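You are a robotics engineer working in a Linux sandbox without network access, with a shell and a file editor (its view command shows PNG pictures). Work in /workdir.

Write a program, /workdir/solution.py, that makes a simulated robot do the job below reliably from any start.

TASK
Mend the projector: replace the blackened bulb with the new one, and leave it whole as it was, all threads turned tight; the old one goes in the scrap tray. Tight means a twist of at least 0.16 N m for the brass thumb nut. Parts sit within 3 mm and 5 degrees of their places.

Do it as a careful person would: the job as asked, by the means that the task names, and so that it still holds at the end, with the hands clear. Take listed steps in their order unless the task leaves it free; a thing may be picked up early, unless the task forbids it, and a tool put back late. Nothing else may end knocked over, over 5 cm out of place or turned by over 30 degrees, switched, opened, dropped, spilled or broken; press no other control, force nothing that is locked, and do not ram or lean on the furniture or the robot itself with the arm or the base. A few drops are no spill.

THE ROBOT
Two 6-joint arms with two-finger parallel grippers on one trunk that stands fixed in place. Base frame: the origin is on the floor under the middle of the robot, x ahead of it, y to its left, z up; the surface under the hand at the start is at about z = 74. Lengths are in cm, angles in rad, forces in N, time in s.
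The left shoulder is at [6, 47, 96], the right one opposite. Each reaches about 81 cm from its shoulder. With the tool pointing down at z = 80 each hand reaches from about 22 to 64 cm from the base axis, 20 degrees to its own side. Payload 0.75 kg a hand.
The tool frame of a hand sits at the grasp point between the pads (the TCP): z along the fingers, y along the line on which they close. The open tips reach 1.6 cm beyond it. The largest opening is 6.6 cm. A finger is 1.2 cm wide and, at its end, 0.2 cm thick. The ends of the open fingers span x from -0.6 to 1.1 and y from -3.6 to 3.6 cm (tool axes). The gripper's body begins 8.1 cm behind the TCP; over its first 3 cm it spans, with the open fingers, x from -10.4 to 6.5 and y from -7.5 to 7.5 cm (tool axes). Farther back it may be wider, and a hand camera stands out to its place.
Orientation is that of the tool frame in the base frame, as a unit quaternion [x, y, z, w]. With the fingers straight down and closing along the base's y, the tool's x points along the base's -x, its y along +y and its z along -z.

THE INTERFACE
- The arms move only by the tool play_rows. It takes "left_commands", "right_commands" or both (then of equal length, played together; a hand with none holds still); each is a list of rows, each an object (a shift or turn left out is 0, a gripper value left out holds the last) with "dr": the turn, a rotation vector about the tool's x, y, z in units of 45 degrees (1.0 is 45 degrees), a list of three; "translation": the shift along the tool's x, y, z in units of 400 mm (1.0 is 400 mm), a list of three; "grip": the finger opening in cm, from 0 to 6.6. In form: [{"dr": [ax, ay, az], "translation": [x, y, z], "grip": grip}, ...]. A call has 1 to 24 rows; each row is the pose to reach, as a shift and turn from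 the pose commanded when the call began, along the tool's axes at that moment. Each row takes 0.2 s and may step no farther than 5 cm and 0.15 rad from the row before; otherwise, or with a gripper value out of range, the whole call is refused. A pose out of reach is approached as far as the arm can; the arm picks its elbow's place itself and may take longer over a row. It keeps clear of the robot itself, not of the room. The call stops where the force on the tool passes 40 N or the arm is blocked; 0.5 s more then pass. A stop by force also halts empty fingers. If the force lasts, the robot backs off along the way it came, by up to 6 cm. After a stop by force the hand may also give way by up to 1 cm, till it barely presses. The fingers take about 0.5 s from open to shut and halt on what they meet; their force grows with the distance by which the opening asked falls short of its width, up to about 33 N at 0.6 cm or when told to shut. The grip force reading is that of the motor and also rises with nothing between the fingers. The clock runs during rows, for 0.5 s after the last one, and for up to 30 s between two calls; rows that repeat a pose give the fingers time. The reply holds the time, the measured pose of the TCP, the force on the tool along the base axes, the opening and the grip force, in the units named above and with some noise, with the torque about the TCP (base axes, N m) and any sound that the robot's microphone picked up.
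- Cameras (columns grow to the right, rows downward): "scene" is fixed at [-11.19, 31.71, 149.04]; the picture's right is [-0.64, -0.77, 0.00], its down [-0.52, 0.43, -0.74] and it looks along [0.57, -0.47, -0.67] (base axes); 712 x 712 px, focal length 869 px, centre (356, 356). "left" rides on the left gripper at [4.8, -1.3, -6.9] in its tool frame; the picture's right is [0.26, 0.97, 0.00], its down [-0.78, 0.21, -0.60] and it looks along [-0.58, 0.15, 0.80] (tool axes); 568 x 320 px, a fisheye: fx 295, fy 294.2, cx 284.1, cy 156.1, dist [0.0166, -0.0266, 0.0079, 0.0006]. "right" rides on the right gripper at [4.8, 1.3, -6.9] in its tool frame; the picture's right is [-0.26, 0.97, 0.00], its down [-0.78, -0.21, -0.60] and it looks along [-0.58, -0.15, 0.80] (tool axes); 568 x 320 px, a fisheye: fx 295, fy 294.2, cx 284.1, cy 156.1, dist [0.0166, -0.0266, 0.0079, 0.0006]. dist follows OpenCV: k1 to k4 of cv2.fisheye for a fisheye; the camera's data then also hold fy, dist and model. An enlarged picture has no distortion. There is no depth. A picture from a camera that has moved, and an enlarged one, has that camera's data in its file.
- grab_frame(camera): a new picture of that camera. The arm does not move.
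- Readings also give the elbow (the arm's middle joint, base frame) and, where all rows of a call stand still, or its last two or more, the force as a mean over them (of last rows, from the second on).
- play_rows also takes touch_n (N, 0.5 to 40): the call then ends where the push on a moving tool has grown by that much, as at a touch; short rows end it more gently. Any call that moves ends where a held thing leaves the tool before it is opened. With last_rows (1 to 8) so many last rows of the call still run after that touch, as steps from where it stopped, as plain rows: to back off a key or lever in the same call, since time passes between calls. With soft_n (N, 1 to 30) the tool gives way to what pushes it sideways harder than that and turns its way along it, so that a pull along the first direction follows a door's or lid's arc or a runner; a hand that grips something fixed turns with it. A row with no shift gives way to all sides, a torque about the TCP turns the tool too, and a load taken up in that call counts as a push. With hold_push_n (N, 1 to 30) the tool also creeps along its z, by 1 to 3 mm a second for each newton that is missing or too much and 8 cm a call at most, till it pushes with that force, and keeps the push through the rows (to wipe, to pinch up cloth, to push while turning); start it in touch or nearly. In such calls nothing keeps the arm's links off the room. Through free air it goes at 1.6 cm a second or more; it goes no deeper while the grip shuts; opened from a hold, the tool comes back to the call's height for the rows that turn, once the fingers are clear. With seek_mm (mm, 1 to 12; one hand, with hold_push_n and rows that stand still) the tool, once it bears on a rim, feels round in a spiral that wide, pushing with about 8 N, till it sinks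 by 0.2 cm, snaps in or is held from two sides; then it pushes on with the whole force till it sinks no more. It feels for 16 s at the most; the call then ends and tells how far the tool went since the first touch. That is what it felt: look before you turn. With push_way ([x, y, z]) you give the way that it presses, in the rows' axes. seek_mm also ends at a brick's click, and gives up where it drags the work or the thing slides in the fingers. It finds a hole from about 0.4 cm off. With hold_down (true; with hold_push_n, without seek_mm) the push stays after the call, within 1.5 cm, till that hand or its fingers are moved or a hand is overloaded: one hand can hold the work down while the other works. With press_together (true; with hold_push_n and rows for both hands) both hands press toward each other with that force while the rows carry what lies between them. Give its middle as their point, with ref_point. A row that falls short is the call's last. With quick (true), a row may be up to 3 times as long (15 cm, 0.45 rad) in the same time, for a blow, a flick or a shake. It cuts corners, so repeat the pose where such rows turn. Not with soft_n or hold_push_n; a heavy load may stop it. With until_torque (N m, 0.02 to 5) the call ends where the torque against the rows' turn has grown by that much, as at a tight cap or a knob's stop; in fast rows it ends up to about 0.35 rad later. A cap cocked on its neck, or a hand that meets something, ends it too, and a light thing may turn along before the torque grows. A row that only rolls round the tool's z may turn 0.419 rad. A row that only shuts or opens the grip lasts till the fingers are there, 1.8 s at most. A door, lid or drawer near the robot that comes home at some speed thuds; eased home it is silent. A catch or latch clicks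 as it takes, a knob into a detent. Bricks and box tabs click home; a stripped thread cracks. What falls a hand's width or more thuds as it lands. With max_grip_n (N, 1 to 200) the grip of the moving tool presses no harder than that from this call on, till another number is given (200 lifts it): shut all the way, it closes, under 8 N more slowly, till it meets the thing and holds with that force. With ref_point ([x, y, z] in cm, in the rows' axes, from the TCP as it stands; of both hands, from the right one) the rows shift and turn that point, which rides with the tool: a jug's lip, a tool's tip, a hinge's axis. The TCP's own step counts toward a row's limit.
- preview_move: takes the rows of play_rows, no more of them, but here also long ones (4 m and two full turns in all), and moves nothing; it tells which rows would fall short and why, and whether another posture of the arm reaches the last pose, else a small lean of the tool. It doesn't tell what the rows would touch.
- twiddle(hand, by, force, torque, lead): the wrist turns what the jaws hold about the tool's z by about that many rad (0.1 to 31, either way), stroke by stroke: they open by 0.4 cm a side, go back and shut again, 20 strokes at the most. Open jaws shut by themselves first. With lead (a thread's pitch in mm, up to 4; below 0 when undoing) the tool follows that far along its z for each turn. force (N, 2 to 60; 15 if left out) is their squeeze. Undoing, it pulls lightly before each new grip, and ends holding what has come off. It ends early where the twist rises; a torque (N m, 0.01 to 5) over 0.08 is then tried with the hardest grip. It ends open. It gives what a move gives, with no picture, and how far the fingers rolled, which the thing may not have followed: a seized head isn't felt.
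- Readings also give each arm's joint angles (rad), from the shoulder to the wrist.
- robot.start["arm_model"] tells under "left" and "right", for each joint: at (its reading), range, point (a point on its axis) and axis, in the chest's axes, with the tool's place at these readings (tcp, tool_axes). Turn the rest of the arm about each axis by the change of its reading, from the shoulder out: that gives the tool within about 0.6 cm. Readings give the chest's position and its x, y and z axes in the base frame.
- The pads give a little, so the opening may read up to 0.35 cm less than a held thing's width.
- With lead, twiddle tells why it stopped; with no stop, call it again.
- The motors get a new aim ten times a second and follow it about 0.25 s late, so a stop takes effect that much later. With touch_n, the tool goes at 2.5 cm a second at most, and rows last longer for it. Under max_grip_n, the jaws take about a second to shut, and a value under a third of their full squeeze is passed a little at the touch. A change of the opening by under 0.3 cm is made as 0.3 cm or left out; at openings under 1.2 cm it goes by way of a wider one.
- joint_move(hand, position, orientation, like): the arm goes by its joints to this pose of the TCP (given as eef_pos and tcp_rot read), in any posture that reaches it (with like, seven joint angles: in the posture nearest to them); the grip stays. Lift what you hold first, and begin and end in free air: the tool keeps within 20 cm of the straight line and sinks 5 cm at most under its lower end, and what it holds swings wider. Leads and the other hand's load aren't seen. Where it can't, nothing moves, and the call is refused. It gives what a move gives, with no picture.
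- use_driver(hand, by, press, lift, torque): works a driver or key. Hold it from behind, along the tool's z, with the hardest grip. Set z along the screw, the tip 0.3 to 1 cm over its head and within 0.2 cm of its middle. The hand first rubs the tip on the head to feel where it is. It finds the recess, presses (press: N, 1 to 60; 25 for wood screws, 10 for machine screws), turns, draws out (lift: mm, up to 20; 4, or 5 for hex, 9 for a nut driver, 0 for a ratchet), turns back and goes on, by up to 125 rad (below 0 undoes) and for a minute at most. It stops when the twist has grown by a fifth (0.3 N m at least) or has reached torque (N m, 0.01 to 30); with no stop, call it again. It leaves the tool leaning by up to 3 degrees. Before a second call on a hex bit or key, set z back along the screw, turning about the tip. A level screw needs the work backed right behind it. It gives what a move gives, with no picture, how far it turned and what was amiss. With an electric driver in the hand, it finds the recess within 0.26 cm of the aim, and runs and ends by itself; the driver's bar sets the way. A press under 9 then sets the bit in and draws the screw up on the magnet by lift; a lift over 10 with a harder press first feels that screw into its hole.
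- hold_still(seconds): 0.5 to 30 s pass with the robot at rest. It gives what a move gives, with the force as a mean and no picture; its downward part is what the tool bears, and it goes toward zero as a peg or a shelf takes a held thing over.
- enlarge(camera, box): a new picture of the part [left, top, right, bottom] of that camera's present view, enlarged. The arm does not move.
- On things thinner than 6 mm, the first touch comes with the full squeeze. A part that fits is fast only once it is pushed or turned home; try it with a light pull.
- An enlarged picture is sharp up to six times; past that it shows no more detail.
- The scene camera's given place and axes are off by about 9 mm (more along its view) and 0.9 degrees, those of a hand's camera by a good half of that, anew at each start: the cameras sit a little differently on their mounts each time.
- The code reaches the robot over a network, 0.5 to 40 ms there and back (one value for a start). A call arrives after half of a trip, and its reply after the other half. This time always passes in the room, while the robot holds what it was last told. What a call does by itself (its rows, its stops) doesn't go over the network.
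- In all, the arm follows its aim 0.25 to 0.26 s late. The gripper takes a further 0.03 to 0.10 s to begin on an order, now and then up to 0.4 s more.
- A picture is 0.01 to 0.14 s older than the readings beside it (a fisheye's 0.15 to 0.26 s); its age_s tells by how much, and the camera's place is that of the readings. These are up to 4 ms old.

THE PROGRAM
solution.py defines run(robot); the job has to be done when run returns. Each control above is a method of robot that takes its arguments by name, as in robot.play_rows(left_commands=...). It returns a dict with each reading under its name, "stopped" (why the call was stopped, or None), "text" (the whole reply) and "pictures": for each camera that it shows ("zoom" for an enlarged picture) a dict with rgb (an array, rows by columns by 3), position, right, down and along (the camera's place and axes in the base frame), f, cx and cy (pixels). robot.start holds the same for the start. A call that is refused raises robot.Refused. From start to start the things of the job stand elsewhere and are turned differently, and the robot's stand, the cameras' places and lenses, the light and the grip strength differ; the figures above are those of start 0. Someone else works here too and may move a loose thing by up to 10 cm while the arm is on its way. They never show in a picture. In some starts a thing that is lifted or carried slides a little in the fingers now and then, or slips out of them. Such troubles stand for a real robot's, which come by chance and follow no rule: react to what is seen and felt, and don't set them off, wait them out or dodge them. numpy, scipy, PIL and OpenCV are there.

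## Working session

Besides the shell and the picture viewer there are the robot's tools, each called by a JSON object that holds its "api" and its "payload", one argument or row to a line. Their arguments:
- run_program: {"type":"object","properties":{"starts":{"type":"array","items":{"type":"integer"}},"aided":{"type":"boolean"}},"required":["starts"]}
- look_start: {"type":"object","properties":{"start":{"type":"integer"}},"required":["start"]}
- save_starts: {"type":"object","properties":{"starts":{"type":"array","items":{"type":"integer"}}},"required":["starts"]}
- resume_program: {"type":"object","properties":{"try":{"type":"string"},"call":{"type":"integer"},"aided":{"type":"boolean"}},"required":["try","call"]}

Start 0 reads:
time_s: 0.0
left_eef_pos: [36.85, 19.57, 103.39]
left_tcp_rot: [0.002, 1.0, 0.005, -0.006]
left_contact_force: [1.0, -1.0, 0.3]
left_wrist_torque: [-0.02, -0.03, 0.02]
left_gripper_width: 6.6
left_finger_force: 0.0
left_joint angles: [0.726, 0.195, 0.0, 1.405, 0.0, 1.559, 0.723]
left_elbow: [14.7, 39.29, 124.3]
right_eef_pos: [34.56, -6.72, 103.29]
right_tcp_rot: [-0.003, 1.0, -0.007, -0.006]
right_contact_force: [-1.1, 0.0, 0.1]
right_wrist_torque: [0.0, -0.02, 0.0]
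right_gripper_width: 6.6
right_finger_force: 0.0
right_joint angles: [0.953, 0.518, 0.0, 0.915, 0.003, 1.728, 0.948]
right_elbow: [17.6, -30.7, 119.08]
chest position: [-0.0, 0.01, 96.0]
chest axes: [[1.0, 0.0, 0.0], [0.0, 1.0, 0.0], [0.0, 0.0, 1.0]]
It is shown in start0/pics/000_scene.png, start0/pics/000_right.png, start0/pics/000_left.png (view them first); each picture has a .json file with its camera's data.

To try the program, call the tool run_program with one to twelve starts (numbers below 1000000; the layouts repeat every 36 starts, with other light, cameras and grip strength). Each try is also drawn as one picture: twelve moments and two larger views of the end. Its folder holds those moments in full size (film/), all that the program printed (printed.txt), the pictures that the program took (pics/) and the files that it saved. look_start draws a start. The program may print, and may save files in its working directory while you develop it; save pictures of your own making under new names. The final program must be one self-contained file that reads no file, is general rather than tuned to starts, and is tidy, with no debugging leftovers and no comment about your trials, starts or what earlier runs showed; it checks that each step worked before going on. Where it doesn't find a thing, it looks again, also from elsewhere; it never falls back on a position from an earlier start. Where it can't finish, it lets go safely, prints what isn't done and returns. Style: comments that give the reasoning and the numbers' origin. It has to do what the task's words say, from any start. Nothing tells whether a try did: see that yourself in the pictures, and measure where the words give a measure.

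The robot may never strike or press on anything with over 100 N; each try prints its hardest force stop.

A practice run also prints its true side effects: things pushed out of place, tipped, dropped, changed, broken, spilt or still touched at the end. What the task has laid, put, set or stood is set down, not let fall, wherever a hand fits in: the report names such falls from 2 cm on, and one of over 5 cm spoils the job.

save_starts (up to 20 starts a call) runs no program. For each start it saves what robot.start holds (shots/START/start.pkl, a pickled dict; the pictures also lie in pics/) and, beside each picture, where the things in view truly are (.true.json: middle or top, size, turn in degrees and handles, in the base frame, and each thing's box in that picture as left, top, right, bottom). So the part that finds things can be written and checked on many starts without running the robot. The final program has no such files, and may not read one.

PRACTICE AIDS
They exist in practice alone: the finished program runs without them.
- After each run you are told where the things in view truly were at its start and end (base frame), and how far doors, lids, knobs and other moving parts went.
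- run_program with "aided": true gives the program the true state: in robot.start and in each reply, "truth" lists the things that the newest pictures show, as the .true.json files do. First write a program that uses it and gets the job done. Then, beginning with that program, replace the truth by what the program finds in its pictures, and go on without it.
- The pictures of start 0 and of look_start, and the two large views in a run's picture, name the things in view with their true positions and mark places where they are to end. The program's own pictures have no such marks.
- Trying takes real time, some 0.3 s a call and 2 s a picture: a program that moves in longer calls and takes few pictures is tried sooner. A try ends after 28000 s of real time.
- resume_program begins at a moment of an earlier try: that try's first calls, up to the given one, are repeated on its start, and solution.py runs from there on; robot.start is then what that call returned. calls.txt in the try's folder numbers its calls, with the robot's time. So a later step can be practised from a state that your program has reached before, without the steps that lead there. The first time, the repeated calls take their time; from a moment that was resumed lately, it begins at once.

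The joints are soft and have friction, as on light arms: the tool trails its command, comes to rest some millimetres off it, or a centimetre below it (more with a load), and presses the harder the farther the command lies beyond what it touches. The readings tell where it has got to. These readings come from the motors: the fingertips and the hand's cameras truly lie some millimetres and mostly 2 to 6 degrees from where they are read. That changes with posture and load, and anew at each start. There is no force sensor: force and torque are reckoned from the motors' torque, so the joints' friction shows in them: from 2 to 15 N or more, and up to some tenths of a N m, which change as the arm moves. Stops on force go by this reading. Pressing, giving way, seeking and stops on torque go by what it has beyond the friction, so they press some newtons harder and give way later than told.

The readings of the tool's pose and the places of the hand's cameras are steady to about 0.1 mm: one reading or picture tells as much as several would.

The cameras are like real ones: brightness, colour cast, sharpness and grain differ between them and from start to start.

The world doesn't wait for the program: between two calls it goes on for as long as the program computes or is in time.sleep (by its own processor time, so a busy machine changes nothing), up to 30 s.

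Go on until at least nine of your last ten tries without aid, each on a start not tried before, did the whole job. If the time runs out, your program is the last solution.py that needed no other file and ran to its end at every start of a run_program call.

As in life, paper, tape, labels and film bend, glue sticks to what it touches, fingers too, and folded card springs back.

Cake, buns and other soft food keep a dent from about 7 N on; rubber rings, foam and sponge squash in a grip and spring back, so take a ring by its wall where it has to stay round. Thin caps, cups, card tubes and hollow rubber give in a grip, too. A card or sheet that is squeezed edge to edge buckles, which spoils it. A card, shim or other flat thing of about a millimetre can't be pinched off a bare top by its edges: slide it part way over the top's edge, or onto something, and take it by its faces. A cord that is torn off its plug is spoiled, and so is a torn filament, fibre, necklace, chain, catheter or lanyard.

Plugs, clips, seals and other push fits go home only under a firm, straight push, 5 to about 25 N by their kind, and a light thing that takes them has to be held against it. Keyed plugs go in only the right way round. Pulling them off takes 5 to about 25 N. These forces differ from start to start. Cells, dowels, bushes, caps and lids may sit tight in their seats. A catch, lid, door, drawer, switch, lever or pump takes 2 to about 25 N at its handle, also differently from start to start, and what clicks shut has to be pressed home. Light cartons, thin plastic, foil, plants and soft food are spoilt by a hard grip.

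```bash
cd /workdir; ls -laR . | head -50; for f in start0/pics/*.json; do echo $f; cat $f; echo; done; nproc; python3 -V
```

```text
.:
total 16
drwxr-xr-x  4 agent agent 4096 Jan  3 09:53 .
drwxr-xr-x 22 root  root  4096 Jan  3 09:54 ..
drwxr-xr-x  2 agent agent 4096 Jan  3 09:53 pics
drwxr-xr-x  3 agent agent 4096 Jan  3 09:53 start0

./pics:
total 8
drwxr-xr-x 2 agent agent 4096 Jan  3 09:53 .
drwxr-xr-x 4 agent agent 4096 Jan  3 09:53 ..

./start0:
total 12
drwxr-xr-x 3 agent agent 4096 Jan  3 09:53 .
drwxr-xr-x 4 agent agent 4096 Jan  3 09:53 ..
drwxr-xr-x 2 agent agent 4096 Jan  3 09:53 pics

./start0/pics:
total 1280
drwxr-xr-x 2 agent agent   4096 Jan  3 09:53 .
drwxr-xr-x 3 agent agent   4096 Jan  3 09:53 ..
-rw-r--r-- 1 agent agent    270 Jan  1  1970 000_left.json
-rw-r--r-- 1 agent agent 245291 Jan  1  1970 000_left.png
-rw-r--r-- 1 agent agent    272 Jan  1  1970 000_right.json
-rw-r--r-- 1 agent agent 277601 Jan  1  1970 000_right.png
-rw-r--r-- 1 agent agent    197 Jan  1  1970 000_scene.json
-rw-r--r-- 1 agent agent 763951 Jan  1  1970 000_scene.png
start0/pics/000_left.json
{"position": [32.18, 18.21, 110.38], "right": [-0.2543, 0.967, 0.0148], "down": [0.7831, 0.197, 0.5899], "along": [0.5675, 0.1616, -0.8073], "f": 295.0, "cx": 284.1, "cy": 156.1, "fy": 294.2, "dist": [0.0166, -0.0266, 0.0079, 0.0006], "model": "fisheye", "age_s": 0.217}
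start0/pics/000_right.json
{"position": [29.86, -5.42, 110.27], "right": [0.2502, 0.9681, -0.0153], "down": [0.784, -0.1932, 0.5898], "along": [0.568, -0.1596, -0.8074], "f": 295.0, "cx": 284.1, "cy": 156.1, "fy": 294.2, "dist": [0.0166, -0.0266, 0.0079, 0.0006], "model": "fisheye", "age_s": 0.259}
start0/pics/000_scene.json
{"position": [-11.19, 31.71, 149.04], "right": [-0.6405, -0.768, 0.0], "down": [-0.5164, 0.4307, -0.7402], "along": [0.5684, -0.4741, -0.6724], "f": 868.6, "cx": 356.0, "cy": 356.0, "age_s": 0.082}
2
Python 3.13.15
```

View /workdir/start0/pics/000_scene.png

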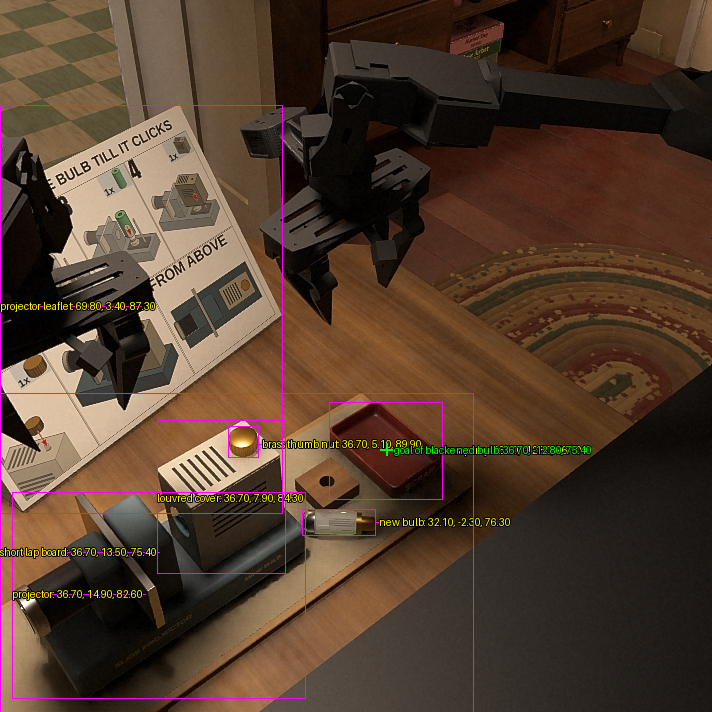

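View /workdir/start0/pics/000_right.png

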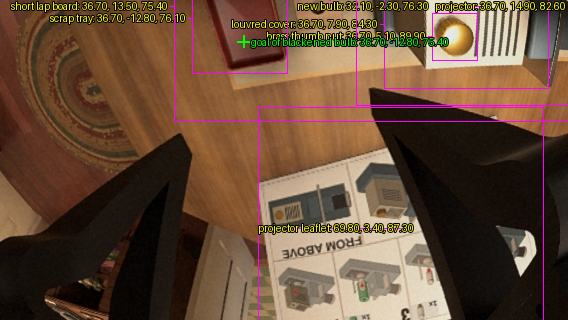

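View /workdir/start0/pics/000_left.png

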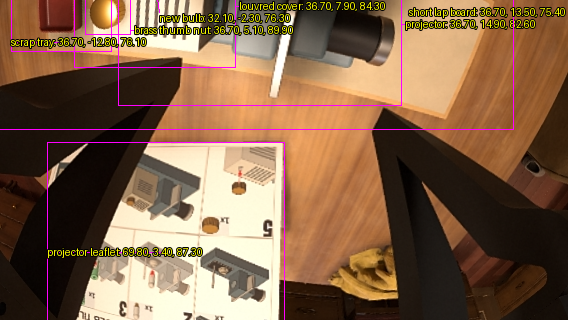

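{"api": "save_starts", "payload": {
  "starts": [0,1,2,3,4,5,6,7,8,9,10,11,12,13,14,15,16,17,18,19]
}}

```text
shots/0: start.pkl, pics/000_scene.true.json, pics/000_right.true.json, pics/000_left.true.json
shots/1: start.pkl, pics/000_scene.true.json, pics/000_right.true.json, pics/000_left.true.json
shots/2: start.pkl, pics/000_scene.true.json, pics/000_right.true.json, pics/000_left.true.json
shots/3: start.pkl, pics/000_scene.true.json, pics/000_right.true.json, pics/000_left.true.json
shots/4: start.pkl, pics/000_scene.true.json, pics/000_right.true.json, pics/000_left.true.json
shots/5: start.pkl, pics/000_scene.true.json, pics/000_right.true.json, pics/000_left.true.json
shots/6: start.pkl, pics/000_scene.true.json, pics/000_right.true.json, pics/000_left.true.json
shots/7: start.pkl, pics/000_scene.true.json, pics/000_right.true.json, pics/000_left.true.json
shots/8: start.pkl, pics/000_scene.true.json, pics/000_right.true.json, pics/000_left.true.json
shots/9: start.pkl, pics/000_scene.true.json, pics/000_right.true.json, pics/000_left.true.json
shots/10: start.pkl, pics/000_scene.true.json, pics/000_right.true.json, pics/000_left.true.json
shots/11: start.pkl, pics/000_scene.true.json, pics/000_right.true.json, pics/000_left.true.json
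shots/12: start.pkl, pics/000_scene.true.json, pics/000_right.true.json, pics/000_left.true.json
shots/13: start.pkl, pics/000_scene.true.json, pics/000_right.true.json, pics/000_left.true.json
shots/14: start.pkl, pics/000_scene.true.json, pics/000_right.true.json, pics/000_left.true.json
shots/15: start.pkl, pics/000_scene.true.json, pics/000_right.true.json, pics/000_left.true.json
shots/16: start.pkl, pics/000_scene.true.json, pics/000_right.true.json, pics/000_left.true.json
shots/17: start.pkl, pics/000_scene.true.json, pics/000_right.true.json, pics/000_left.true.json
shots/18: start.pkl, pics/000_scene.true.json, pics/000_right.true.json, pics/000_left.true.json
shots/19: start.pkl, pics/000_scene.true.json, pics/000_right.true.json, pics/000_left.true.json
```

{"api": "look_start", "payload": {
  "start": 1
}}

```text
time_s: 0.0
left_eef_pos: [30.52, 17.91, 111.27]
left_tcp_rot: [0.001, 1.0, 0.005, -0.005]
left_contact_force: [0.0, -0.2, 1.3]
left_wrist_torque: [0.01, 0.03, 0.0]
left_gripper_width: 6.59
left_finger_force: 0.0
left_joint angles: [0.869, 0.101, 0.0, 1.269, 0.002, 1.787, 0.867]
left_elbow: [11.8, 40.22, 125.22]
right_eef_pos: [27.8, -7.78, 107.66]
right_tcp_rot: [-0.003, 1.0, -0.007, -0.003]
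right_contact_force: [-0.1, -0.8, 0.4]
right_wrist_torque: [-0.06, 0.01, 0.03]
right_gripper_width: 6.59
right_finger_force: 0.1
right_joint angles: [1.065, 0.342, 0.0, 1.049, 0.0, 1.768, 1.059]
right_elbow: [13.61, -33.3, 122.31]
chest position: [0.0, 0.0, 96.0]
chest axes: [[1.0, 0.0, 0.0], [0.0, 1.0, 0.0], [0.0, 0.0, 1.0]]
pictures: runs/002_start1/pics/000_scene.png, runs/002_start1/pics/000_right.png, runs/002_start1/pics/000_left.png
```

{"api": "save_starts", "payload": {
  "starts": [20,21,22,23,24,25,26,27,28,29,30,31,32,33,34,35]
}}

```text
shots/20: start.pkl, pics/000_scene.true.json, pics/000_right.true.json, pics/000_left.true.json
shots/21: start.pkl, pics/000_scene.true.json, pics/000_right.true.json, pics/000_left.true.json
shots/22: start.pkl, pics/000_scene.true.json, pics/000_right.true.json, pics/000_left.true.json
shots/23: start.pkl, pics/000_scene.true.json, pics/000_right.true.json, pics/000_left.true.json
shots/24: start.pkl, pics/000_scene.true.json, pics/000_right.true.json, pics/000_left.true.json
shots/25: start.pkl, pics/000_scene.true.json, pics/000_right.true.json, pics/000_left.true.json
shots/26: start.pkl, pics/000_scene.true.json, pics/000_right.true.json, pics/000_left.true.json
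shots/27: start.pkl, pics/000_scene.true.json, pics/000_right.true.json, pics/000_left.true.json
shots/28: start.pkl, pics/000_scene.true.json, pics/000_right.true.json, pics/000_left.true.json
shots/29: start.pkl, pics/000_scene.true.json, pics/000_right.true.json, pics/000_left.true.json
shots/30: start.pkl, pics/000_scene.true.json, pics/000_right.true.json, pics/000_left.true.json
shots/31: start.pkl, pics/000_scene.true.json, pics/000_right.true.json, pics/000_left.true.json
shots/32: start.pkl, pics/000_scene.true.json, pics/000_right.true.json, pics/000_left.true.json
shots/33: start.pkl, pics/000_scene.true.json, pics/000_right.true.json, pics/000_left.true.json
shots/34: start.pkl, pics/000_scene.true.json, pics/000_right.true.json, pics/000_left.true.json
shots/35: start.pkl, pics/000_scene.true.json, pics/000_right.true.json, pics/000_left.true.json
```

```bash
cd /workdir; cat shots/0/pics/000_scene.true.json; echo; cat shots/1/pics/000_scene.true.json; python3 -c "
import pickle,pprint
d=pickle.load(open('shots/0/start.pkl','rb'))
for k,v in d.items():
    if k=='pictures':
        for c,p in v.items(): print(c,{a:(b if a!='rgb' else b.shape) for a,b in p.items()})
    else: print(k,v)
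"; pip list 2>/dev/null
```

```text
{"time_s": 0.0, "things": [{"name": "louvred cover", "centre": [36.7, 7.9, 84.3], "size": [9.6, 5.8, 9.8], "yaw": -90.0, "tilt": 0, "foot_top_z": [79.4, 89.2], "box": [157, 420, 285, 573]}, {"name": "new bulb", "centre": [32.1, -2.3, 76.3], "size": [2.5, 2.5, 7.6], "yaw": -43.0, "tilt": 90, "foot_top_z": [74.7, 77.8], "box": [302, 509, 375, 535]}, {"name": "brass thumb nut", "centre": [36.7, 5.1, 89.9], "size": [2.6, 2.6, 1.5], "yaw": -90.0, "tilt": 0, "foot_top_z": [89.2, 90.7], "box": [228, 426, 258, 457]}, {"name": "scrap tray", "top": [36.7, -12.8, 75.4], "size": [6.6, 10.6], "yaw": -90.0}, {"name": "projector", "centre": [36.7, 14.9, 82.6], "size": [25.8, 13.0, 15.2], "yaw": -90.0, "tilt": 0, "foot_top_z": [75.0, 90.2], "box": [12, 492, 305, 698]}, {"name": "scrap tray", "centre": [36.7, -12.8, 76.1], "size": [7.5, 11.5, 2.2], "yaw": -90.0, "tilt": 0, "foot_top_z": [75.0, 77.2], "box": [329, 402, 442, 499]}, {"name": "short lap board", "centre": [36.7, 13.5, 75.4], "size": [62.0, 19.0, 2.8], "yaw": -90.0, "tilt": 0, "foot_top_z": [74.0, 76.8], "box": [0, 393, 473, 712]}, {"name": "projector leaflet", "centre": [69.8, 3.4, 87.3], "size": [42.0, 19.3, 26.5], "yaw": -78.0, "tilt": 0, "foot_top_z": [74.0, 100.5], "box": [0, 105, 282, 513]}]}
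{"time_s": 0.0, "things": [{"name": "louvred cover", "centre": [36.7, 7.9, 84.3], "size": [9.6, 5.8, 9.8], "yaw": -90.0, "tilt": 0, "foot_top_z": [79.4, 89.2], "box": [369, 331, 430, 457]}, {"name": "new bulb", "centre": [28.4, -7.2, 76.3], "size": [2.5, 2.5, 7.6], "yaw": -7.0, "tilt": 90, "foot_top_z": [74.7, 77.8], "box": [309, 520, 338, 587]}, {"name": "brass thumb nut", "centre": [36.7, 5.1, 89.9], "size": [2.6, 2.6, 1.5], "yaw": -90.0, "tilt": 0, "foot_top_z": [89.2, 90.7], "box": [387, 357, 414, 383]}, {"name": "scrap tray", "top": [36.7, -12.8, 75.4], "size": [6.6, 10.6], "yaw": -90.0}, {"name": "projector", "centre": [36.7, 14.9, 82.6], "size": [25.8, 13.0, 15.2], "yaw": -90.0, "tilt": 0, "foot_top_z": [75.0, 90.2], "box": [336, 278, 446, 487]}, {"name": "scrap tray", "centre": [36.7, -12.8, 76.1], "size": [7.5, 11.5, 2.2], "yaw": -90.0, "tilt": 0, "foot_top_z": [75.0, 77.2], "box": [350, 558, 476, 639]}, {"name": "short lap board", "centre": [36.7, 13.5, 75.4], "size": [62.0, 19.0, 2.8], "yaw": -90.0, "tilt": 0, "foot_top_z": [74.0, 76.8], "box": [313, 283, 517, 657]}]}stopped None
text time_s: 0.0
left_eef_pos: [36.85, 19.57, 103.39]
left_tcp_rot: [0.002, 1.0, 0.005, -0.006]
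left_contact_force: [1.0, -1.0, 0.3]
left_wrist_torque: [-0.02, -0.03, 0.02]
left_gripper_width: 6.6
left_finger_force: 0.0
left_joint angles: [0.726, 0.195, 0.0, 1.405, 0.0, 1.559, 0.723]
left_elbow: [14.7, 39.29, 124.3]
right_eef_pos: [34.56, -6.72, 103.29]
right_tcp_rot: [-0.003, 1.0, -0.007, -0.006]
right_contact_force: [-1.1, 0.0, 0.1]
right_wrist_torque: [0.0, -0.02, 0.0]
right_gripper_width: 6.6
right_finger_force: 0.0
right_joint angles: [0.953, 0.518, 0.0, 0.915, 0.003, 1.728, 0.948]
right_elbow: [17.6, -30.7, 119.08]
chest position: [-0.0, 0.01, 96.0]
chest axes: [[1.0, 0.0, 0.0], [0.0, 1.0, 0.0], [0.0, 0.0, 1.0]]
time_s 0.0
left_eef_pos [36.85, 19.57, 103.39]
left_tcp_rot [0.002, 1.0, 0.005, -0.006]
left_contact_force [1.0, -1.0, 0.3]
left_wrist_torque [-0.02, -0.03, 0.02]
left_gripper_width 6.6
left_finger_force 0.0
left_joint angles [0.726, 0.195, 0.0, 1.405, 0.0, 1.559, 0.723]
left_elbow [14.7, 39.29, 124.3]
right_eef_pos [34.56, -6.72, 103.29]
right_tcp_rot [-0.003, 1.0, -0.007, -0.006]
right_contact_force [-1.1, 0.0, 0.1]
right_wrist_torque [0.0, -0.02, 0.0]
right_gripper_width 6.6
right_finger_force 0.0
right_joint angles [0.953, 0.518, 0.0, 0.915, 0.003, 1.728, 0.948]
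right_elbow [17.6, -30.7, 119.08]
chest position [-0.0, 0.01, 96.0]
chest axes [[1.0, 0.0, 0.0], [0.0, 1.0, 0.0], [0.0, 0.0, 1.0]]
scene {'position': array([-11.19,  31.71, 149.04]), 'right': array([-0.6405, -0.768 ,  0.    ]), 'down': array([-0.5164,  0.4307, -0.7402]), 'along': array([ 0.5684, -0.4741, -0.6724]), 'f': 868.6, 'cx': 356.0, 'cy': 356.0, 'age_s': 0.082, 'rgb': (712, 712, 3)}
right {'position': array([ 29.86,  -5.42, 110.27]), 'right': array([ 0.2502,  0.9681, -0.0153]), 'down': array([ 0.784 , -0.1932,  0.5898]), 'along': array([ 0.568 , -0.1596, -0.8074]), 'f': 295.0, 'cx': 284.1, 'cy': 156.1, 'fy': 294.2, 'dist': array([ 0.0166, -0.0266,  0.0079,  0.0006]), 'model': 'fisheye', 'age_s': 0.259, 'rgb': (320, 568, 3)}
left {'position': array([ 32.18,  18.21, 110.38]), 'right': array([-0.2543,  0.967 ,  0.0148]), 'down': array([0.7831, 0.197 , 0.5899]), 'along': array([ 0.5675,  0.1616, -0.8073]), 'f': 295.0, 'cx': 284.1, 'cy': 156.1, 'fy': 294.2, 'dist': array([ 0.0166, -0.0266,  0.0079,  0.0006]), 'model': 'fisheye', 'age_s': 0.217, 'rgb': (320, 568, 3)}
arm_model {'left': {'at': [0.72658, 0.1953, 0.00017, 1.40516, 0.00035, 1.55858, 0.72274], 'range': [[-3.05433, 3.05433], [-1.81514, 1.22173], [0.0, 0.0], [0.03491, 3.10669], [-3.05433, 3.05433], [-1.8326, 2.19911], [-3.05433, 3.05433]], 'point': [[6.0, 47.0, -4.8], [6.0, 47.0, 0.0], [6.0, 47.0, 0.0], [14.72, 39.25, 28.27], [29.66, 25.97, 27.68], [37.13, 19.33, 27.38], [36.99, 19.45, 16.91]], 'axis': [[0.0, 0.0, -1.0], [0.6643, 0.7474, 0.0], [0.0, 0.0, 0.0], [0.6643, 0.7474, 0.0], [-0.7471, 0.664, 0.0297], [0.6643, 0.7474, -0.0003], [0.0132, -0.0114, 0.9998]], 'slides': [False, False, False, False, False, False, False], 'tcp': [36.87, 19.56, 7.41], 'tool_axes': [[-0.9999, 0.003, 0.0125], [0.0032, 0.9999, 0.0113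], [-0.0125, 0.0114, -0.9999]]}, 'right': {'at': [0.9526, 0.51801, 0.00017, 0.91438, 0.00332, 1.7277, 0.94754], 'range': [[-3.05433, 3.05433], [-1.81514, 1.22173], [0.0, 0.0], [0.03491, 3.10669], [-3.05433, 3.05433], [-1.8326, 2.19911], [-3.05433, 3.05433]], 'point': [[6.0, -47.0, -4.81], [6.0, -47.0, 0.0], [6.0, -47.0, 0.0], [17.61, -30.68, 23.12], [29.09, -14.54, 25.88], [34.83, -6.46, 27.26], [34.68, -6.6, 16.78]], 'axis': [[0.0, 0.0, 1.0], [-0.815, 0.5795, 0.0], [0.0, 0.0, 0.0], [-0.815, 0.5795, 0.0], [0.574, 0.8072, 0.138], [-0.8152, 0.5791, 0.0033], [-0.0135, -0.0132, -0.9998]], 'slides': [False, False, False, False, False, False, False], 'tcp': [34.56, -6.73, 7.29], 'tool_axes': [[-0.9999, -0.0048, 0.0127], [-0.0049, 0.9999, -0.0131], [-0.0127, -0.0132, -0.9998]]}}
```

View /workdir/runs/002_start1/pics/000_scene.png

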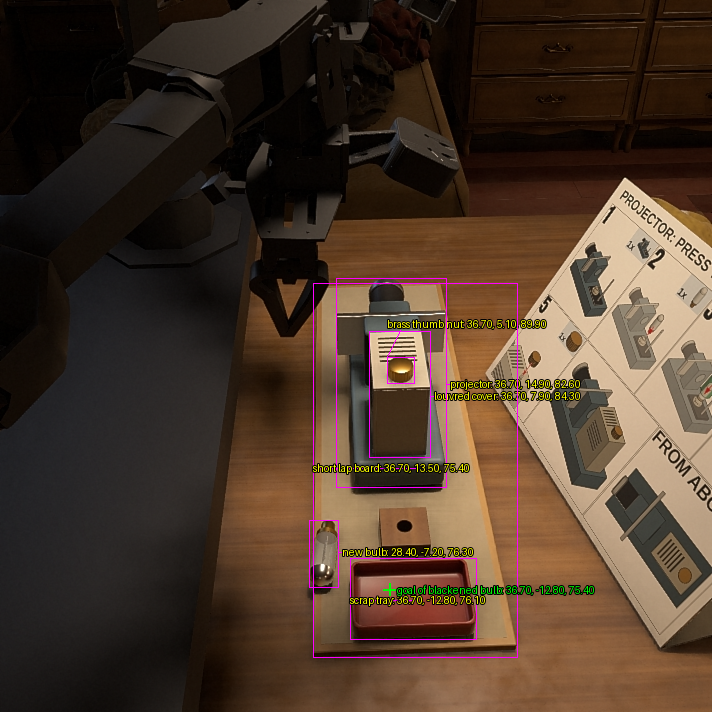

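```bash
cd /workdir; cat > tab.py <<'E'
import json,pickle,glob
for s in range(36):
    d=pickle.load(open(f'shots/{s}/start.pkl','rb'))
    T={}
    for c in ['scene','left','right']:
        for t in json.load(open(f'shots/{s}/pics/000_{c}.true.json'))['things']:
            if 'centre' in t: T[t['name']]=t
    print(s,'cam',d['pictures']['scene']['position'],round(d['pictures']['scene']['f']),d['pictures']['scene']['rgb'].shape,'L',d['left_eef_pos'],'R',d['right_eef_pos'],d['chest position'])
    print('    ',' | '.join(f"{n[-9:]} {t['centre']} {t['yaw']} {t['tilt']}" for n,t in sorted(T.items())))
E
python3 tab.py; python3 - <<'E'
from PIL import Image
for k in range(3):
    W=Image.new('RGB',(4*480,3*480))
    for i in range(12):
        W.paste(Image.open(f'/workdir/shots/{k*12+i}/pics/000_scene.png').resize((480,480)),((i%4)*480,(i//4)*480))
    W.save(f'/workdir/pics/sheet{k}.jpg',quality=90)
E
```

```text
0 cam [-11.19  31.71 149.04] 869 (712, 712, 3) L [36.85, 19.57, 103.39] R [34.56, -6.72, 103.29] [-0.0, 0.01, 96.0]
     thumb nut [36.7, 5.1, 89.9] -90.0 0 | red cover [36.7, 7.9, 84.3] -90.0 0 | new bulb [32.1, -2.3, 76.3] -43.0 90 | projector [36.7, 14.9, 82.6] -90.0 0 | r leaflet [69.8, 3.4, 87.3] -78.0 0 | crap tray [36.7, -12.8, 76.1] -90.0 0 | lap board [36.7, 13.5, 75.4] -90.0 0
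1 cam [ 31.41 -59.65 143.15] 810 (712, 712, 3) L [30.52, 17.91, 111.27] R [27.8, -7.78, 107.66] [0.0, 0.0, 96.0]
     thumb nut [36.7, 5.1, 89.9] -90.0 0 | red cover [36.7, 7.9, 84.3] -90.0 0 | new bulb [28.4, -7.2, 76.3] -7.0 90 | projector [36.7, 14.9, 82.6] -90.0 0 | crap tray [36.7, -12.8, 76.1] -90.0 0 | lap board [36.7, 13.5, 75.4] -90.0 0
2 cam [ 12.79 -56.65 136.13] 935 (712, 712, 3) L [31.47, 16.17, 105.59] R [28.02, -6.73, 108.56] [-0.0, -0.01, 96.01]
     thumb nut [36.7, 5.1, 89.9] -90.0 0 | red cover [36.7, 7.9, 84.3] -90.0 0 | new bulb [38.4, -0.2, 76.2] -92.0 90 | projector [36.7, 14.9, 82.6] -90.0 0 | r leaflet [62.2, 16.2, 87.3] -78.0 0 | crap tray [38.5, -11.4, 76.1] -91.0 0 | lap board [36.7, 13.5, 75.4] -90.0 0
3 cam [-64.47 -59.43 178.68] 978 (712, 712, 3) L [36.07, 37.63, 109.74] R [35.18, -3.11, 103.23] [-0.01, 0.02, 96.01]
     thumb nut [41.7, 15.1, 89.9] -90.0 0 | red cover [41.7, 17.9, 84.3] -90.0 0 | new bulb [47.6, 5.0, 76.3] 10.0 90 | projector [41.7, 24.9, 82.6] -90.0 0 | crap tray [41.7, -2.8, 76.1] -90.0 0 | lap board [41.7, 23.5, 75.4] -90.0 0
4 cam [ 10.63 -12.1  167.01] 963 (712, 712, 3) L [32.3, 14.3, 103.38] R [33.36, -11.33, 103.32] [-0.0, -0.0, 96.0]
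     thumb nut [41.7, 0.1, 89.9] -90.0 0 | red cover [41.7, 2.9, 84.3] -90.0 0 | new bulb [34.5, -9.2, 76.3] -111.0 90 | projector [41.7, 9.9, 82.6] -90.0 0 | r leaflet [65.0, -1.9, 87.3] -90.0 0 | crap tray [41.7, -17.8, 76.1] -90.0 0 | lap board [41.7, 8.5, 75.4] -90.0 0
5 cam [ 32.23  71.97 142.87] 788 (712, 712, 3) L [35.73, 21.65, 106.59] R [34.07, -8.78, 103.24] [0.01, -0.0, 95.99]
     thumb nut [41.7, 5.1, 89.9] -90.0 0 | red cover [41.7, 7.9, 84.3] -90.0 0 | new bulb [48.9, -3.3, 76.3] 117.0 90 | projector [41.7, 14.9, 82.6] -90.0 0 | r leaflet [69.1, 7.4, 87.3] -100.0 0 | crap tray [32.7, -8.5, 76.1] -117.0 0 | lap board [41.7, 13.5, 75.4] -90.0 0
6 cam [  6.25  60.11 110.96] 978 (712, 712, 3) L [33.11, 12.18, 103.4] R [28.9, -20.41, 114.65] [0.0, -0.01, 95.99]
     thumb nut [41.7, -4.9, 89.9] -90.0 0 | red cover [41.7, -2.1, 84.3] -90.0 0 | new bulb [36.7, -13.1, 76.2] -38.0 90 | projector [41.7, 4.9, 82.6] -90.0 0 | crap tray [41.7, -22.8, 76.1] -90.0 0 | lap board [41.7, 3.5, 75.4] -90.0 0
7 cam [-26.39  55.39 184.67] 978 (712, 712, 3) L [36.5, 20.21, 103.4] R [34.37, -7.61, 103.24] [0.01, 0.01, 96.0]
     thumb nut [41.7, 5.1, 89.9] -90.0 0 | red cover [41.7, 7.9, 84.3] -90.0 0 | new bulb [49.7, -5.0, 76.2] -55.0 91 | projector [41.7, 14.9, 82.6] -90.0 0 | r leaflet [68.4, 20.3, 87.3] -83.0 0 | crap tray [34.1, -9.9, 76.1] 174.0 0 | lap board [41.7, 13.5, 75.4] -90.0 0
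8 cam [ -6.64 -26.26 159.83] 978 (712, 712, 3) L [32.7, 13.27, 103.43] R [31.63, -15.43, 103.43] [-0.0, -0.0, 96.01]
     thumb nut [36.7, 0.1, 89.9] -90.0 0 | red cover [36.7, 2.9, 84.3] -90.0 0 | new bulb [31.4, -11.1, 76.3] -22.0 90 | projector [36.7, 9.9, 82.6] -90.0 0 | r leaflet [64.9, 2.3, 87.3] -102.0 0 | crap tray [41.9, -17.6, 76.1] -78.0 0 | lap board [36.7, 8.5, 75.4] -90.0 0
9 cam [ 21.71  86.89 169.12] 978 (712, 712, 3) L [29.78, 74.52, 106.28] R [27.88, -7.31, 108.49] [-0.0, -0.0, 96.01]
     thumb nut [41.7, 5.1, 89.9] -90.0 0 | red cover [41.7, 7.9, 84.3] -90.0 0 | new bulb [36.8, -3.8, 76.3] -35.0 90 | projector [41.7, 14.9, 82.6] -90.0 0 | crap tray [41.7, -12.8, 76.1] -90.0 0 | lap board [41.7, 13.5, 75.4] -90.0 0
10 cam [ 25.22  64.81 145.71] 751 (712, 712, 3) L [32.76, 13.01, 103.33] R [31.48, -15.88, 103.45] [-0.0, -0.0, 96.01]
     thumb nut [41.7, 0.1, 89.9] -90.0 0 | red cover [41.7, 2.9, 84.3] -90.0 0 | new bulb [38.9, -5.5, 76.3] 108.0 90 | projector [41.7, 9.9, 82.6] -90.0 0 | r leaflet [71.2, 3.5, 87.3] -99.0 0 | crap tray [34.0, -14.7, 76.1] -117.0 0 | lap board [41.7, 8.5, 75.4] -90.0 0
11 cam [-49.75 -49.   154.15] 978 (712, 712, 3) L [39.06, 24.5, 103.47] R [27.72, -7.7, 106.68] [0.01, 0.01, 96.01]
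     thumb nut [41.7, 5.1, 89.9] -90.0 0 | red cover [41.7, 7.9, 84.3] -90.0 0 | new bulb [46.3, -3.5, 76.3] -11.0 90 | projector [41.7, 14.9, 82.6] -90.0 0 | r leaflet [71.5, 10.9, 87.3] -102.0 0 | crap tray [33.0, -8.5, 76.1] 102.0 0 | lap board [41.7, 13.5, 75.4] -90.0 0
12 cam [ 34.87  55.61 164.21] 841 (712, 712, 3) L [30.86, 17.24, 109.63] R [27.28, -9.43, 109.34] [-0.0, 0.01, 96.0]
     thumb nut [46.7, 5.1, 89.9] -90.0 0 | red cover [46.7, 7.9, 84.3] -90.0 0 | new bulb [55.0, -1.9, 76.2] -106.0 91 | projector [46.7, 14.9, 82.6] -90.0 0 | crap tray [39.8, -11.0, 76.1] 176.0 0 | lap board [46.7, 13.5, 75.4] -90.0 0
13 cam [ 19.39  63.17 139.17] 791 (712, 712, 3) L [33.53, 10.95, 103.31] R [31.67, -15.56, 103.43] [-0.01, -0.02, 95.98]
     thumb nut [41.7, 0.1, 89.9] -90.0 0 | red cover [41.7, 2.9, 84.3] -90.0 0 | new bulb [34.0, -7.2, 76.2] 60.0 90 | projector [41.7, 9.9, 82.6] -90.0 0 | r leaflet [71.3, 7.2, 87.3] -86.0 0 | crap tray [50.2, -14.7, 76.1] -58.0 0 | lap board [41.7, 8.5, 75.4] -90.0 0
14 cam [ 15.22   4.13 170.69] 978 (712, 712, 3) L [31.6, 15.79, 103.41] R [34.41, -7.46, 103.34] [-0.01, 0.01, 95.98]
     thumb nut [46.7, 5.1, 89.9] -90.0 0 | red cover [46.7, 7.9, 84.3] -90.0 0 | new bulb [39.8, -4.8, 76.3] -57.0 90 | projector [46.7, 14.9, 82.6] -90.0 0 | r leaflet [71.9, 11.5, 87.3] -89.0 0 | crap tray [45.4, -12.7, 76.1] 91.0 0 | lap board [46.7, 13.5, 75.4] -90.0 0
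15 cam [-41.47 -36.19 170.39] 978 (712, 712, 3) L [33.98, 24.32, 109.61] R [34.24, -8.16, 103.31] [0.01, 0.01, 95.98]
     thumb nut [36.7, 10.1, 89.9] -90.0 0 | red cover [36.7, 12.9, 84.3] -90.0 0 | new bulb [28.9, 1.0, 76.2] 120.0 90 | projector [36.7, 19.9, 82.6] -90.0 0 | r leaflet [63.7, 23.0, 87.3] -103.0 0 | crap tray [36.7, -7.8, 76.1] -90.0 0 | lap board [36.7, 18.5, 75.4] -90.0 0
16 cam [-20.17  42.61 137.68] 826 (712, 712, 3) L [31.87, 27.16, 112.86] R [28.59, -3.58, 106.76] [-0.03, -0.02, 95.97]
     thumb nut [36.7, 10.1, 89.9] -90.0 0 | red cover [36.7, 12.9, 84.3] -90.0 0 | new bulb [29.6, 1.2, 76.3] 34.0 90 | projector [36.7, 19.9, 82.6] -90.0 0 | crap tray [36.7, -7.8, 76.1] -90.0 0 | lap board [36.7, 18.5, 75.4] -90.0 0
17 cam [-10.16 -40.13 139.49] 916 (712, 712, 3) L [31.41, 16.1, 103.48] R [33.46, -11.15, 103.39] [-0.0, -0.01, 95.99]
     thumb nut [41.7, 5.1, 89.9] -90.0 0 | red cover [41.7, 7.9, 84.3] -90.0 0 | new bulb [56.6, -8.9, 75.2] 158.0 90 | projector [41.7, 14.9, 82.6] -90.0 0 | crap tray [41.7, -12.8, 76.1] -90.0 0 | lap board [41.7, 13.5, 75.4] -90.0 0
18 cam [ -4.96 -70.74 162.67] 978 (712, 712, 3) L [29.14, 20.09, 112.13] R [28.4, -4.94, 106.67] [-0.0, 0.0, 95.99]
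     thumb nut [51.7, 10.1, 89.9] -90.0 0 | red cover [51.7, 12.9, 84.3] -90.0 0 | new bulb [50.8, 4.3, 76.2] -91.0 90 | projector [51.7, 19.9, 82.6] -90.0 0 | crap tray [54.2, -9.1, 76.1] 33.0 0 | lap board [51.7, 18.5, 75.4] -90.0 0
19 cam [ 38.34 -48.12 150.18] 774 (712, 712, 3) L [37.13, 29.98, 103.47] R [34.45, -7.12, 103.31] [-0.02, 0.01, 96.0]
     thumb nut [51.7, 10.1, 89.9] -90.0 0 | red cover [51.7, 12.9, 84.3] -90.0 0 | new bulb [61.1, 10.3, 76.2] 70.0 89 | projector [51.7, 19.9, 82.6] -90.0 0 | crap tray [51.7, -7.8, 76.1] -90.0 0 | lap board [51.7, 18.5, 75.4] -90.0 0
20 cam [-23.17  69.76 186.28] 978 (712, 712, 3) L [40.99, 38.57, 106.64] R [28.83, -0.16, 103.27] [-0.01, -0.01, 96.01]
     thumb nut [36.7, 15.1, 89.9] -90.0 0 | red cover [36.7, 17.9, 84.3] -90.0 0 | new bulb [47.2, 8.9, 76.0] -35.0 107 | projector [36.7, 24.9, 82.6] -90.0 0 | r leaflet [60.1, 34.2, 87.3] -84.0 0 | crap tray [39.4, -3.8, 76.1] -84.0 0 | lap board [36.7, 23.5, 75.4] -90.0 0
21 cam [ -5.07  -3.08 202.55] 978 (712, 712, 3) L [31.47, 16.03, 103.39] R [33.67, -10.12, 103.35] [-0.02, 0.01, 96.03]
     thumb nut [41.7, 5.1, 89.9] -90.0 0 | red cover [41.7, 7.9, 84.3] -90.0 0 | new bulb [49.6, -2.5, 76.3] -151.0 90 | projector [41.7, 14.9, 82.6] -90.0 0 | r leaflet [65.2, 14.6, 87.3] -91.0 0 | crap tray [41.7, -12.8, 76.1] -90.0 0 | lap board [41.7, 13.5, 75.4] -90.0 0
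22 cam [ 18.81   2.32 169.75] 918 (712, 712, 3) L [32.31, 26.67, 112.2] R [28.58, -3.72, 106.41] [0.01, 0.01, 96.02]
     thumb nut [41.7, 15.1, 89.9] -90.0 0 | red cover [41.7, 17.9, 84.3] -90.0 0 | new bulb [38.1, 8.8, 76.2] -60.0 90 | projector [41.7, 24.9, 82.6] -90.0 0 | crap tray [48.1, -0.3, 76.1] -1.0 0 | lap board [41.7, 23.5, 75.4] -90.0 0
23 cam [ 12.14 103.83 157.13] 978 (712, 712, 3) L [38.0, 33.99, 110.62] R [28.43, -4.66, 106.09] [0.01, -0.01, 96.0]
     thumb nut [41.7, 10.1, 89.9] -90.0 0 | red cover [41.7, 12.9, 84.3] -90.0 0 | new bulb [35.6, 1.5, 76.3] 18.0 90 | projector [41.7, 19.9, 82.6] -90.0 0 | crap tray [41.7, -7.8, 76.1] -90.0 0 | lap board [41.7, 18.5, 75.4] -90.0 0
24 cam [-15.76 -31.59 148.75] 923 (712, 712, 3) L [30.64, 17.69, 111.2] R [32.85, -12.8, 103.37] [0.0, -0.01, 95.99]
     thumb nut [41.7, 5.1, 89.9] -90.0 0 | red cover [41.7, 7.9, 84.3] -90.0 0 | new bulb [37.8, -1.0, 76.2] 131.0 90 | projector [41.7, 14.9, 82.6] -90.0 0 | crap tray [36.5, -12.5, 76.1] -127.0 0 | lap board [41.7, 13.5, 75.4] -90.0 0
25 cam [ 20.12 -70.42 176.25] 978 (712, 712, 3) L [34.92, 22.93, 106.32] R [34.0, -9.16, 103.28] [-0.01, 0.0, 95.99]
     thumb nut [46.7, 10.1, 89.9] -90.0 0 | red cover [46.7, 12.9, 84.3] -90.0 0 | new bulb [46.0, 4.5, 76.2] -96.0 90 | projector [46.7, 19.9, 82.6] -90.0 0 | crap tray [46.7, -7.8, 76.1] -90.0 0 | lap board [46.7, 18.5, 75.4] -90.0 0
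26 cam [ 13.35 -66.98 137.03] 902 (712, 712, 3) L [26.25, 12.17, 106.99] R [27.29, -9.15, 108.28] [0.0, -0.01, 95.98]
     thumb nut [36.7, 0.1, 89.9] -90.0 0 | red cover [36.7, 2.9, 84.3] -90.0 0 | new bulb [41.8, -4.7, 76.2] 77.0 90 | projector [36.7, 9.9, 82.6] -90.0 0 | r leaflet [63.2, -5.1, 87.3] -81.0 0 | crap tray [36.7, -17.8, 76.1] -90.0 0 | lap board [36.7, 8.5, 75.4] -90.0 0
27 cam [ 20.5   72.12 183.48] 978 (712, 712, 3) L [32.78, 13.08, 103.39] R [32.55, -13.46, 103.34] [0.0, -0.0, 95.98]
     thumb nut [41.7, 0.1, 89.9] -90.0 0 | red cover [41.7, 2.9, 84.3] -90.0 0 | new bulb [50.6, -8.8, 76.2] -26.0 90 | projector [41.7, 9.9, 82.6] -90.0 0 | crap tray [43.3, -17.0, 76.1] 109.0 0 | lap board [41.7, 8.5, 75.4] -90.0 0
28 cam [ -7.2   38.13 153.56] 858 (712, 712, 3) L [31.21, 27.91, 116.37] R [28.86, 1.24, 103.27] [-0.02, 0.01, 96.02]
     thumb nut [36.7, 15.1, 89.9] -90.0 0 | red cover [36.7, 17.9, 84.3] -90.0 0 | new bulb [31.2, 6.7, 76.3] -167.0 90 | projector [36.7, 24.9, 82.6] -90.0 0 | r leaflet [65.5, 10.8, 87.3] -76.0 0 | crap tray [37.3, -4.5, 76.1] 161.0 0 | lap board [36.7, 23.5, 75.4] -90.0 0
29 cam [ 13.92  30.62 175.08] 726 (712, 712, 3) L [36.47, 33.17, 109.86] R [28.7, -2.78, 107.93] [0.0, 0.0, 96.01]
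     thumb nut [36.7, 10.1, 89.9] -90.0 0 | red cover [36.7, 12.9, 84.3] -90.0 0 | new bulb [43.3, 3.1, 76.3] -105.0 90 | projector [36.7, 19.9, 82.6] -90.0 0 | r leaflet [64.3, 25.5, 87.3] -92.0 0 | crap tray [36.7, -7.8, 76.1] -90.0 0 | lap board [36.7, 18.5, 75.4] -90.0 0
30 cam [ 17.95  93.36 135.93] 790 (712, 712, 3) L [30.62, 28.58, 115.24] R [28.81, -0.38, 103.28] [-0.01, -0.01, 96.0]
     thumb nut [41.7, 15.1, 89.9] -90.0 0 | red cover [41.7, 17.9, 84.3] -90.0 0 | new bulb [34.1, 6.8, 76.2] 102.0 90 | projector [41.7, 24.9, 82.6] -90.0 0 | crap tray [50.0, 1.5, 76.1] 117.0 0 | lap board [41.7, 23.5, 75.4] -90.0 0
31 cam [ 40.49  71.08 150.46] 756 (712, 712, 3) L [30.02, 18.78, 112.16] R [28.43, -5.04, 108.0] [-0.01, 0.01, 96.0]
     thumb nut [46.7, 10.1, 89.9] -90.0 0 | red cover [46.7, 12.9, 84.3] -90.0 0 | new bulb [50.7, 3.4, 76.2] 24.0 90 | projector [46.7, 19.9, 82.6] -90.0 0 | crap tray [53.4, -6.2, 76.1] 92.0 0 | lap board [46.7, 18.5, 75.4] -90.0 0
32 cam [ 16.3  -44.43 152.89] 812 (712, 712, 3) L [35.44, 22.17, 103.42] R [28.56, -4.33, 108.1] [-0.0, 0.0, 96.01]
     thumb nut [46.7, 10.1, 89.9] -90.0 0 | red cover [46.7, 12.9, 84.3] -90.0 0 | new bulb [41.8, 3.9, 76.2] 28.0 90 | projector [46.7, 19.9, 82.6] -90.0 0 | crap tray [39.0, -5.1, 76.1] -73.0 0 | lap board [46.7, 18.5, 75.4] -90.0 0
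33 cam [  8.35  87.62 174.18] 978 (712, 712, 3) L [26.02, 12.65, 109.13] R [27.36, -9.12, 105.68] [-0.01, -0.01, 95.99]
     thumb nut [41.7, 5.1, 89.9] -90.0 0 | red cover [41.7, 7.9, 84.3] -90.0 0 | new bulb [48.3, -4.5, 76.3] 97.0 90 | projector [41.7, 14.9, 82.6] -90.0 0 | crap tray [32.9, -8.5, 76.1] -168.0 0 | lap board [41.7, 13.5, 75.4] -90.0 0
34 cam [ 41.25 -52.01 135.68] 832 (712, 712, 3) L [29.39, 29.73, 115.24] R [34.76, -5.79, 103.33] [-0.0, -0.0, 96.0]
     thumb nut [46.7, 15.1, 89.9] -90.0 0 | red cover [46.7, 17.9, 84.3] -90.0 0 | new bulb [51.6, 8.4, 76.2] 44.0 90 | projector [46.7, 24.9, 82.6] -90.0 0 | crap tray [50.5, -0.9, 76.1] -62.0 0 | lap board [46.7, 23.5, 75.4] -90.0 0
35 cam [ 23.69  35.89 170.02] 826 (712, 712, 3) L [28.08, 21.57, 112.96] R [28.82, -1.16, 103.3] [-0.01, -0.0, 96.0]
     thumb nut [41.7, 15.1, 89.9] -90.0 0 | red cover [41.7, 17.9, 84.3] -90.0 0 | new bulb [45.8, 5.0, 76.2] -174.0 90 | projector [41.7, 24.9, 82.6] -90.0 0 | crap tray [41.7, -2.8, 76.1] -90.0 0 | lap board [41.7, 23.5, 75.4] -90.0 0
```

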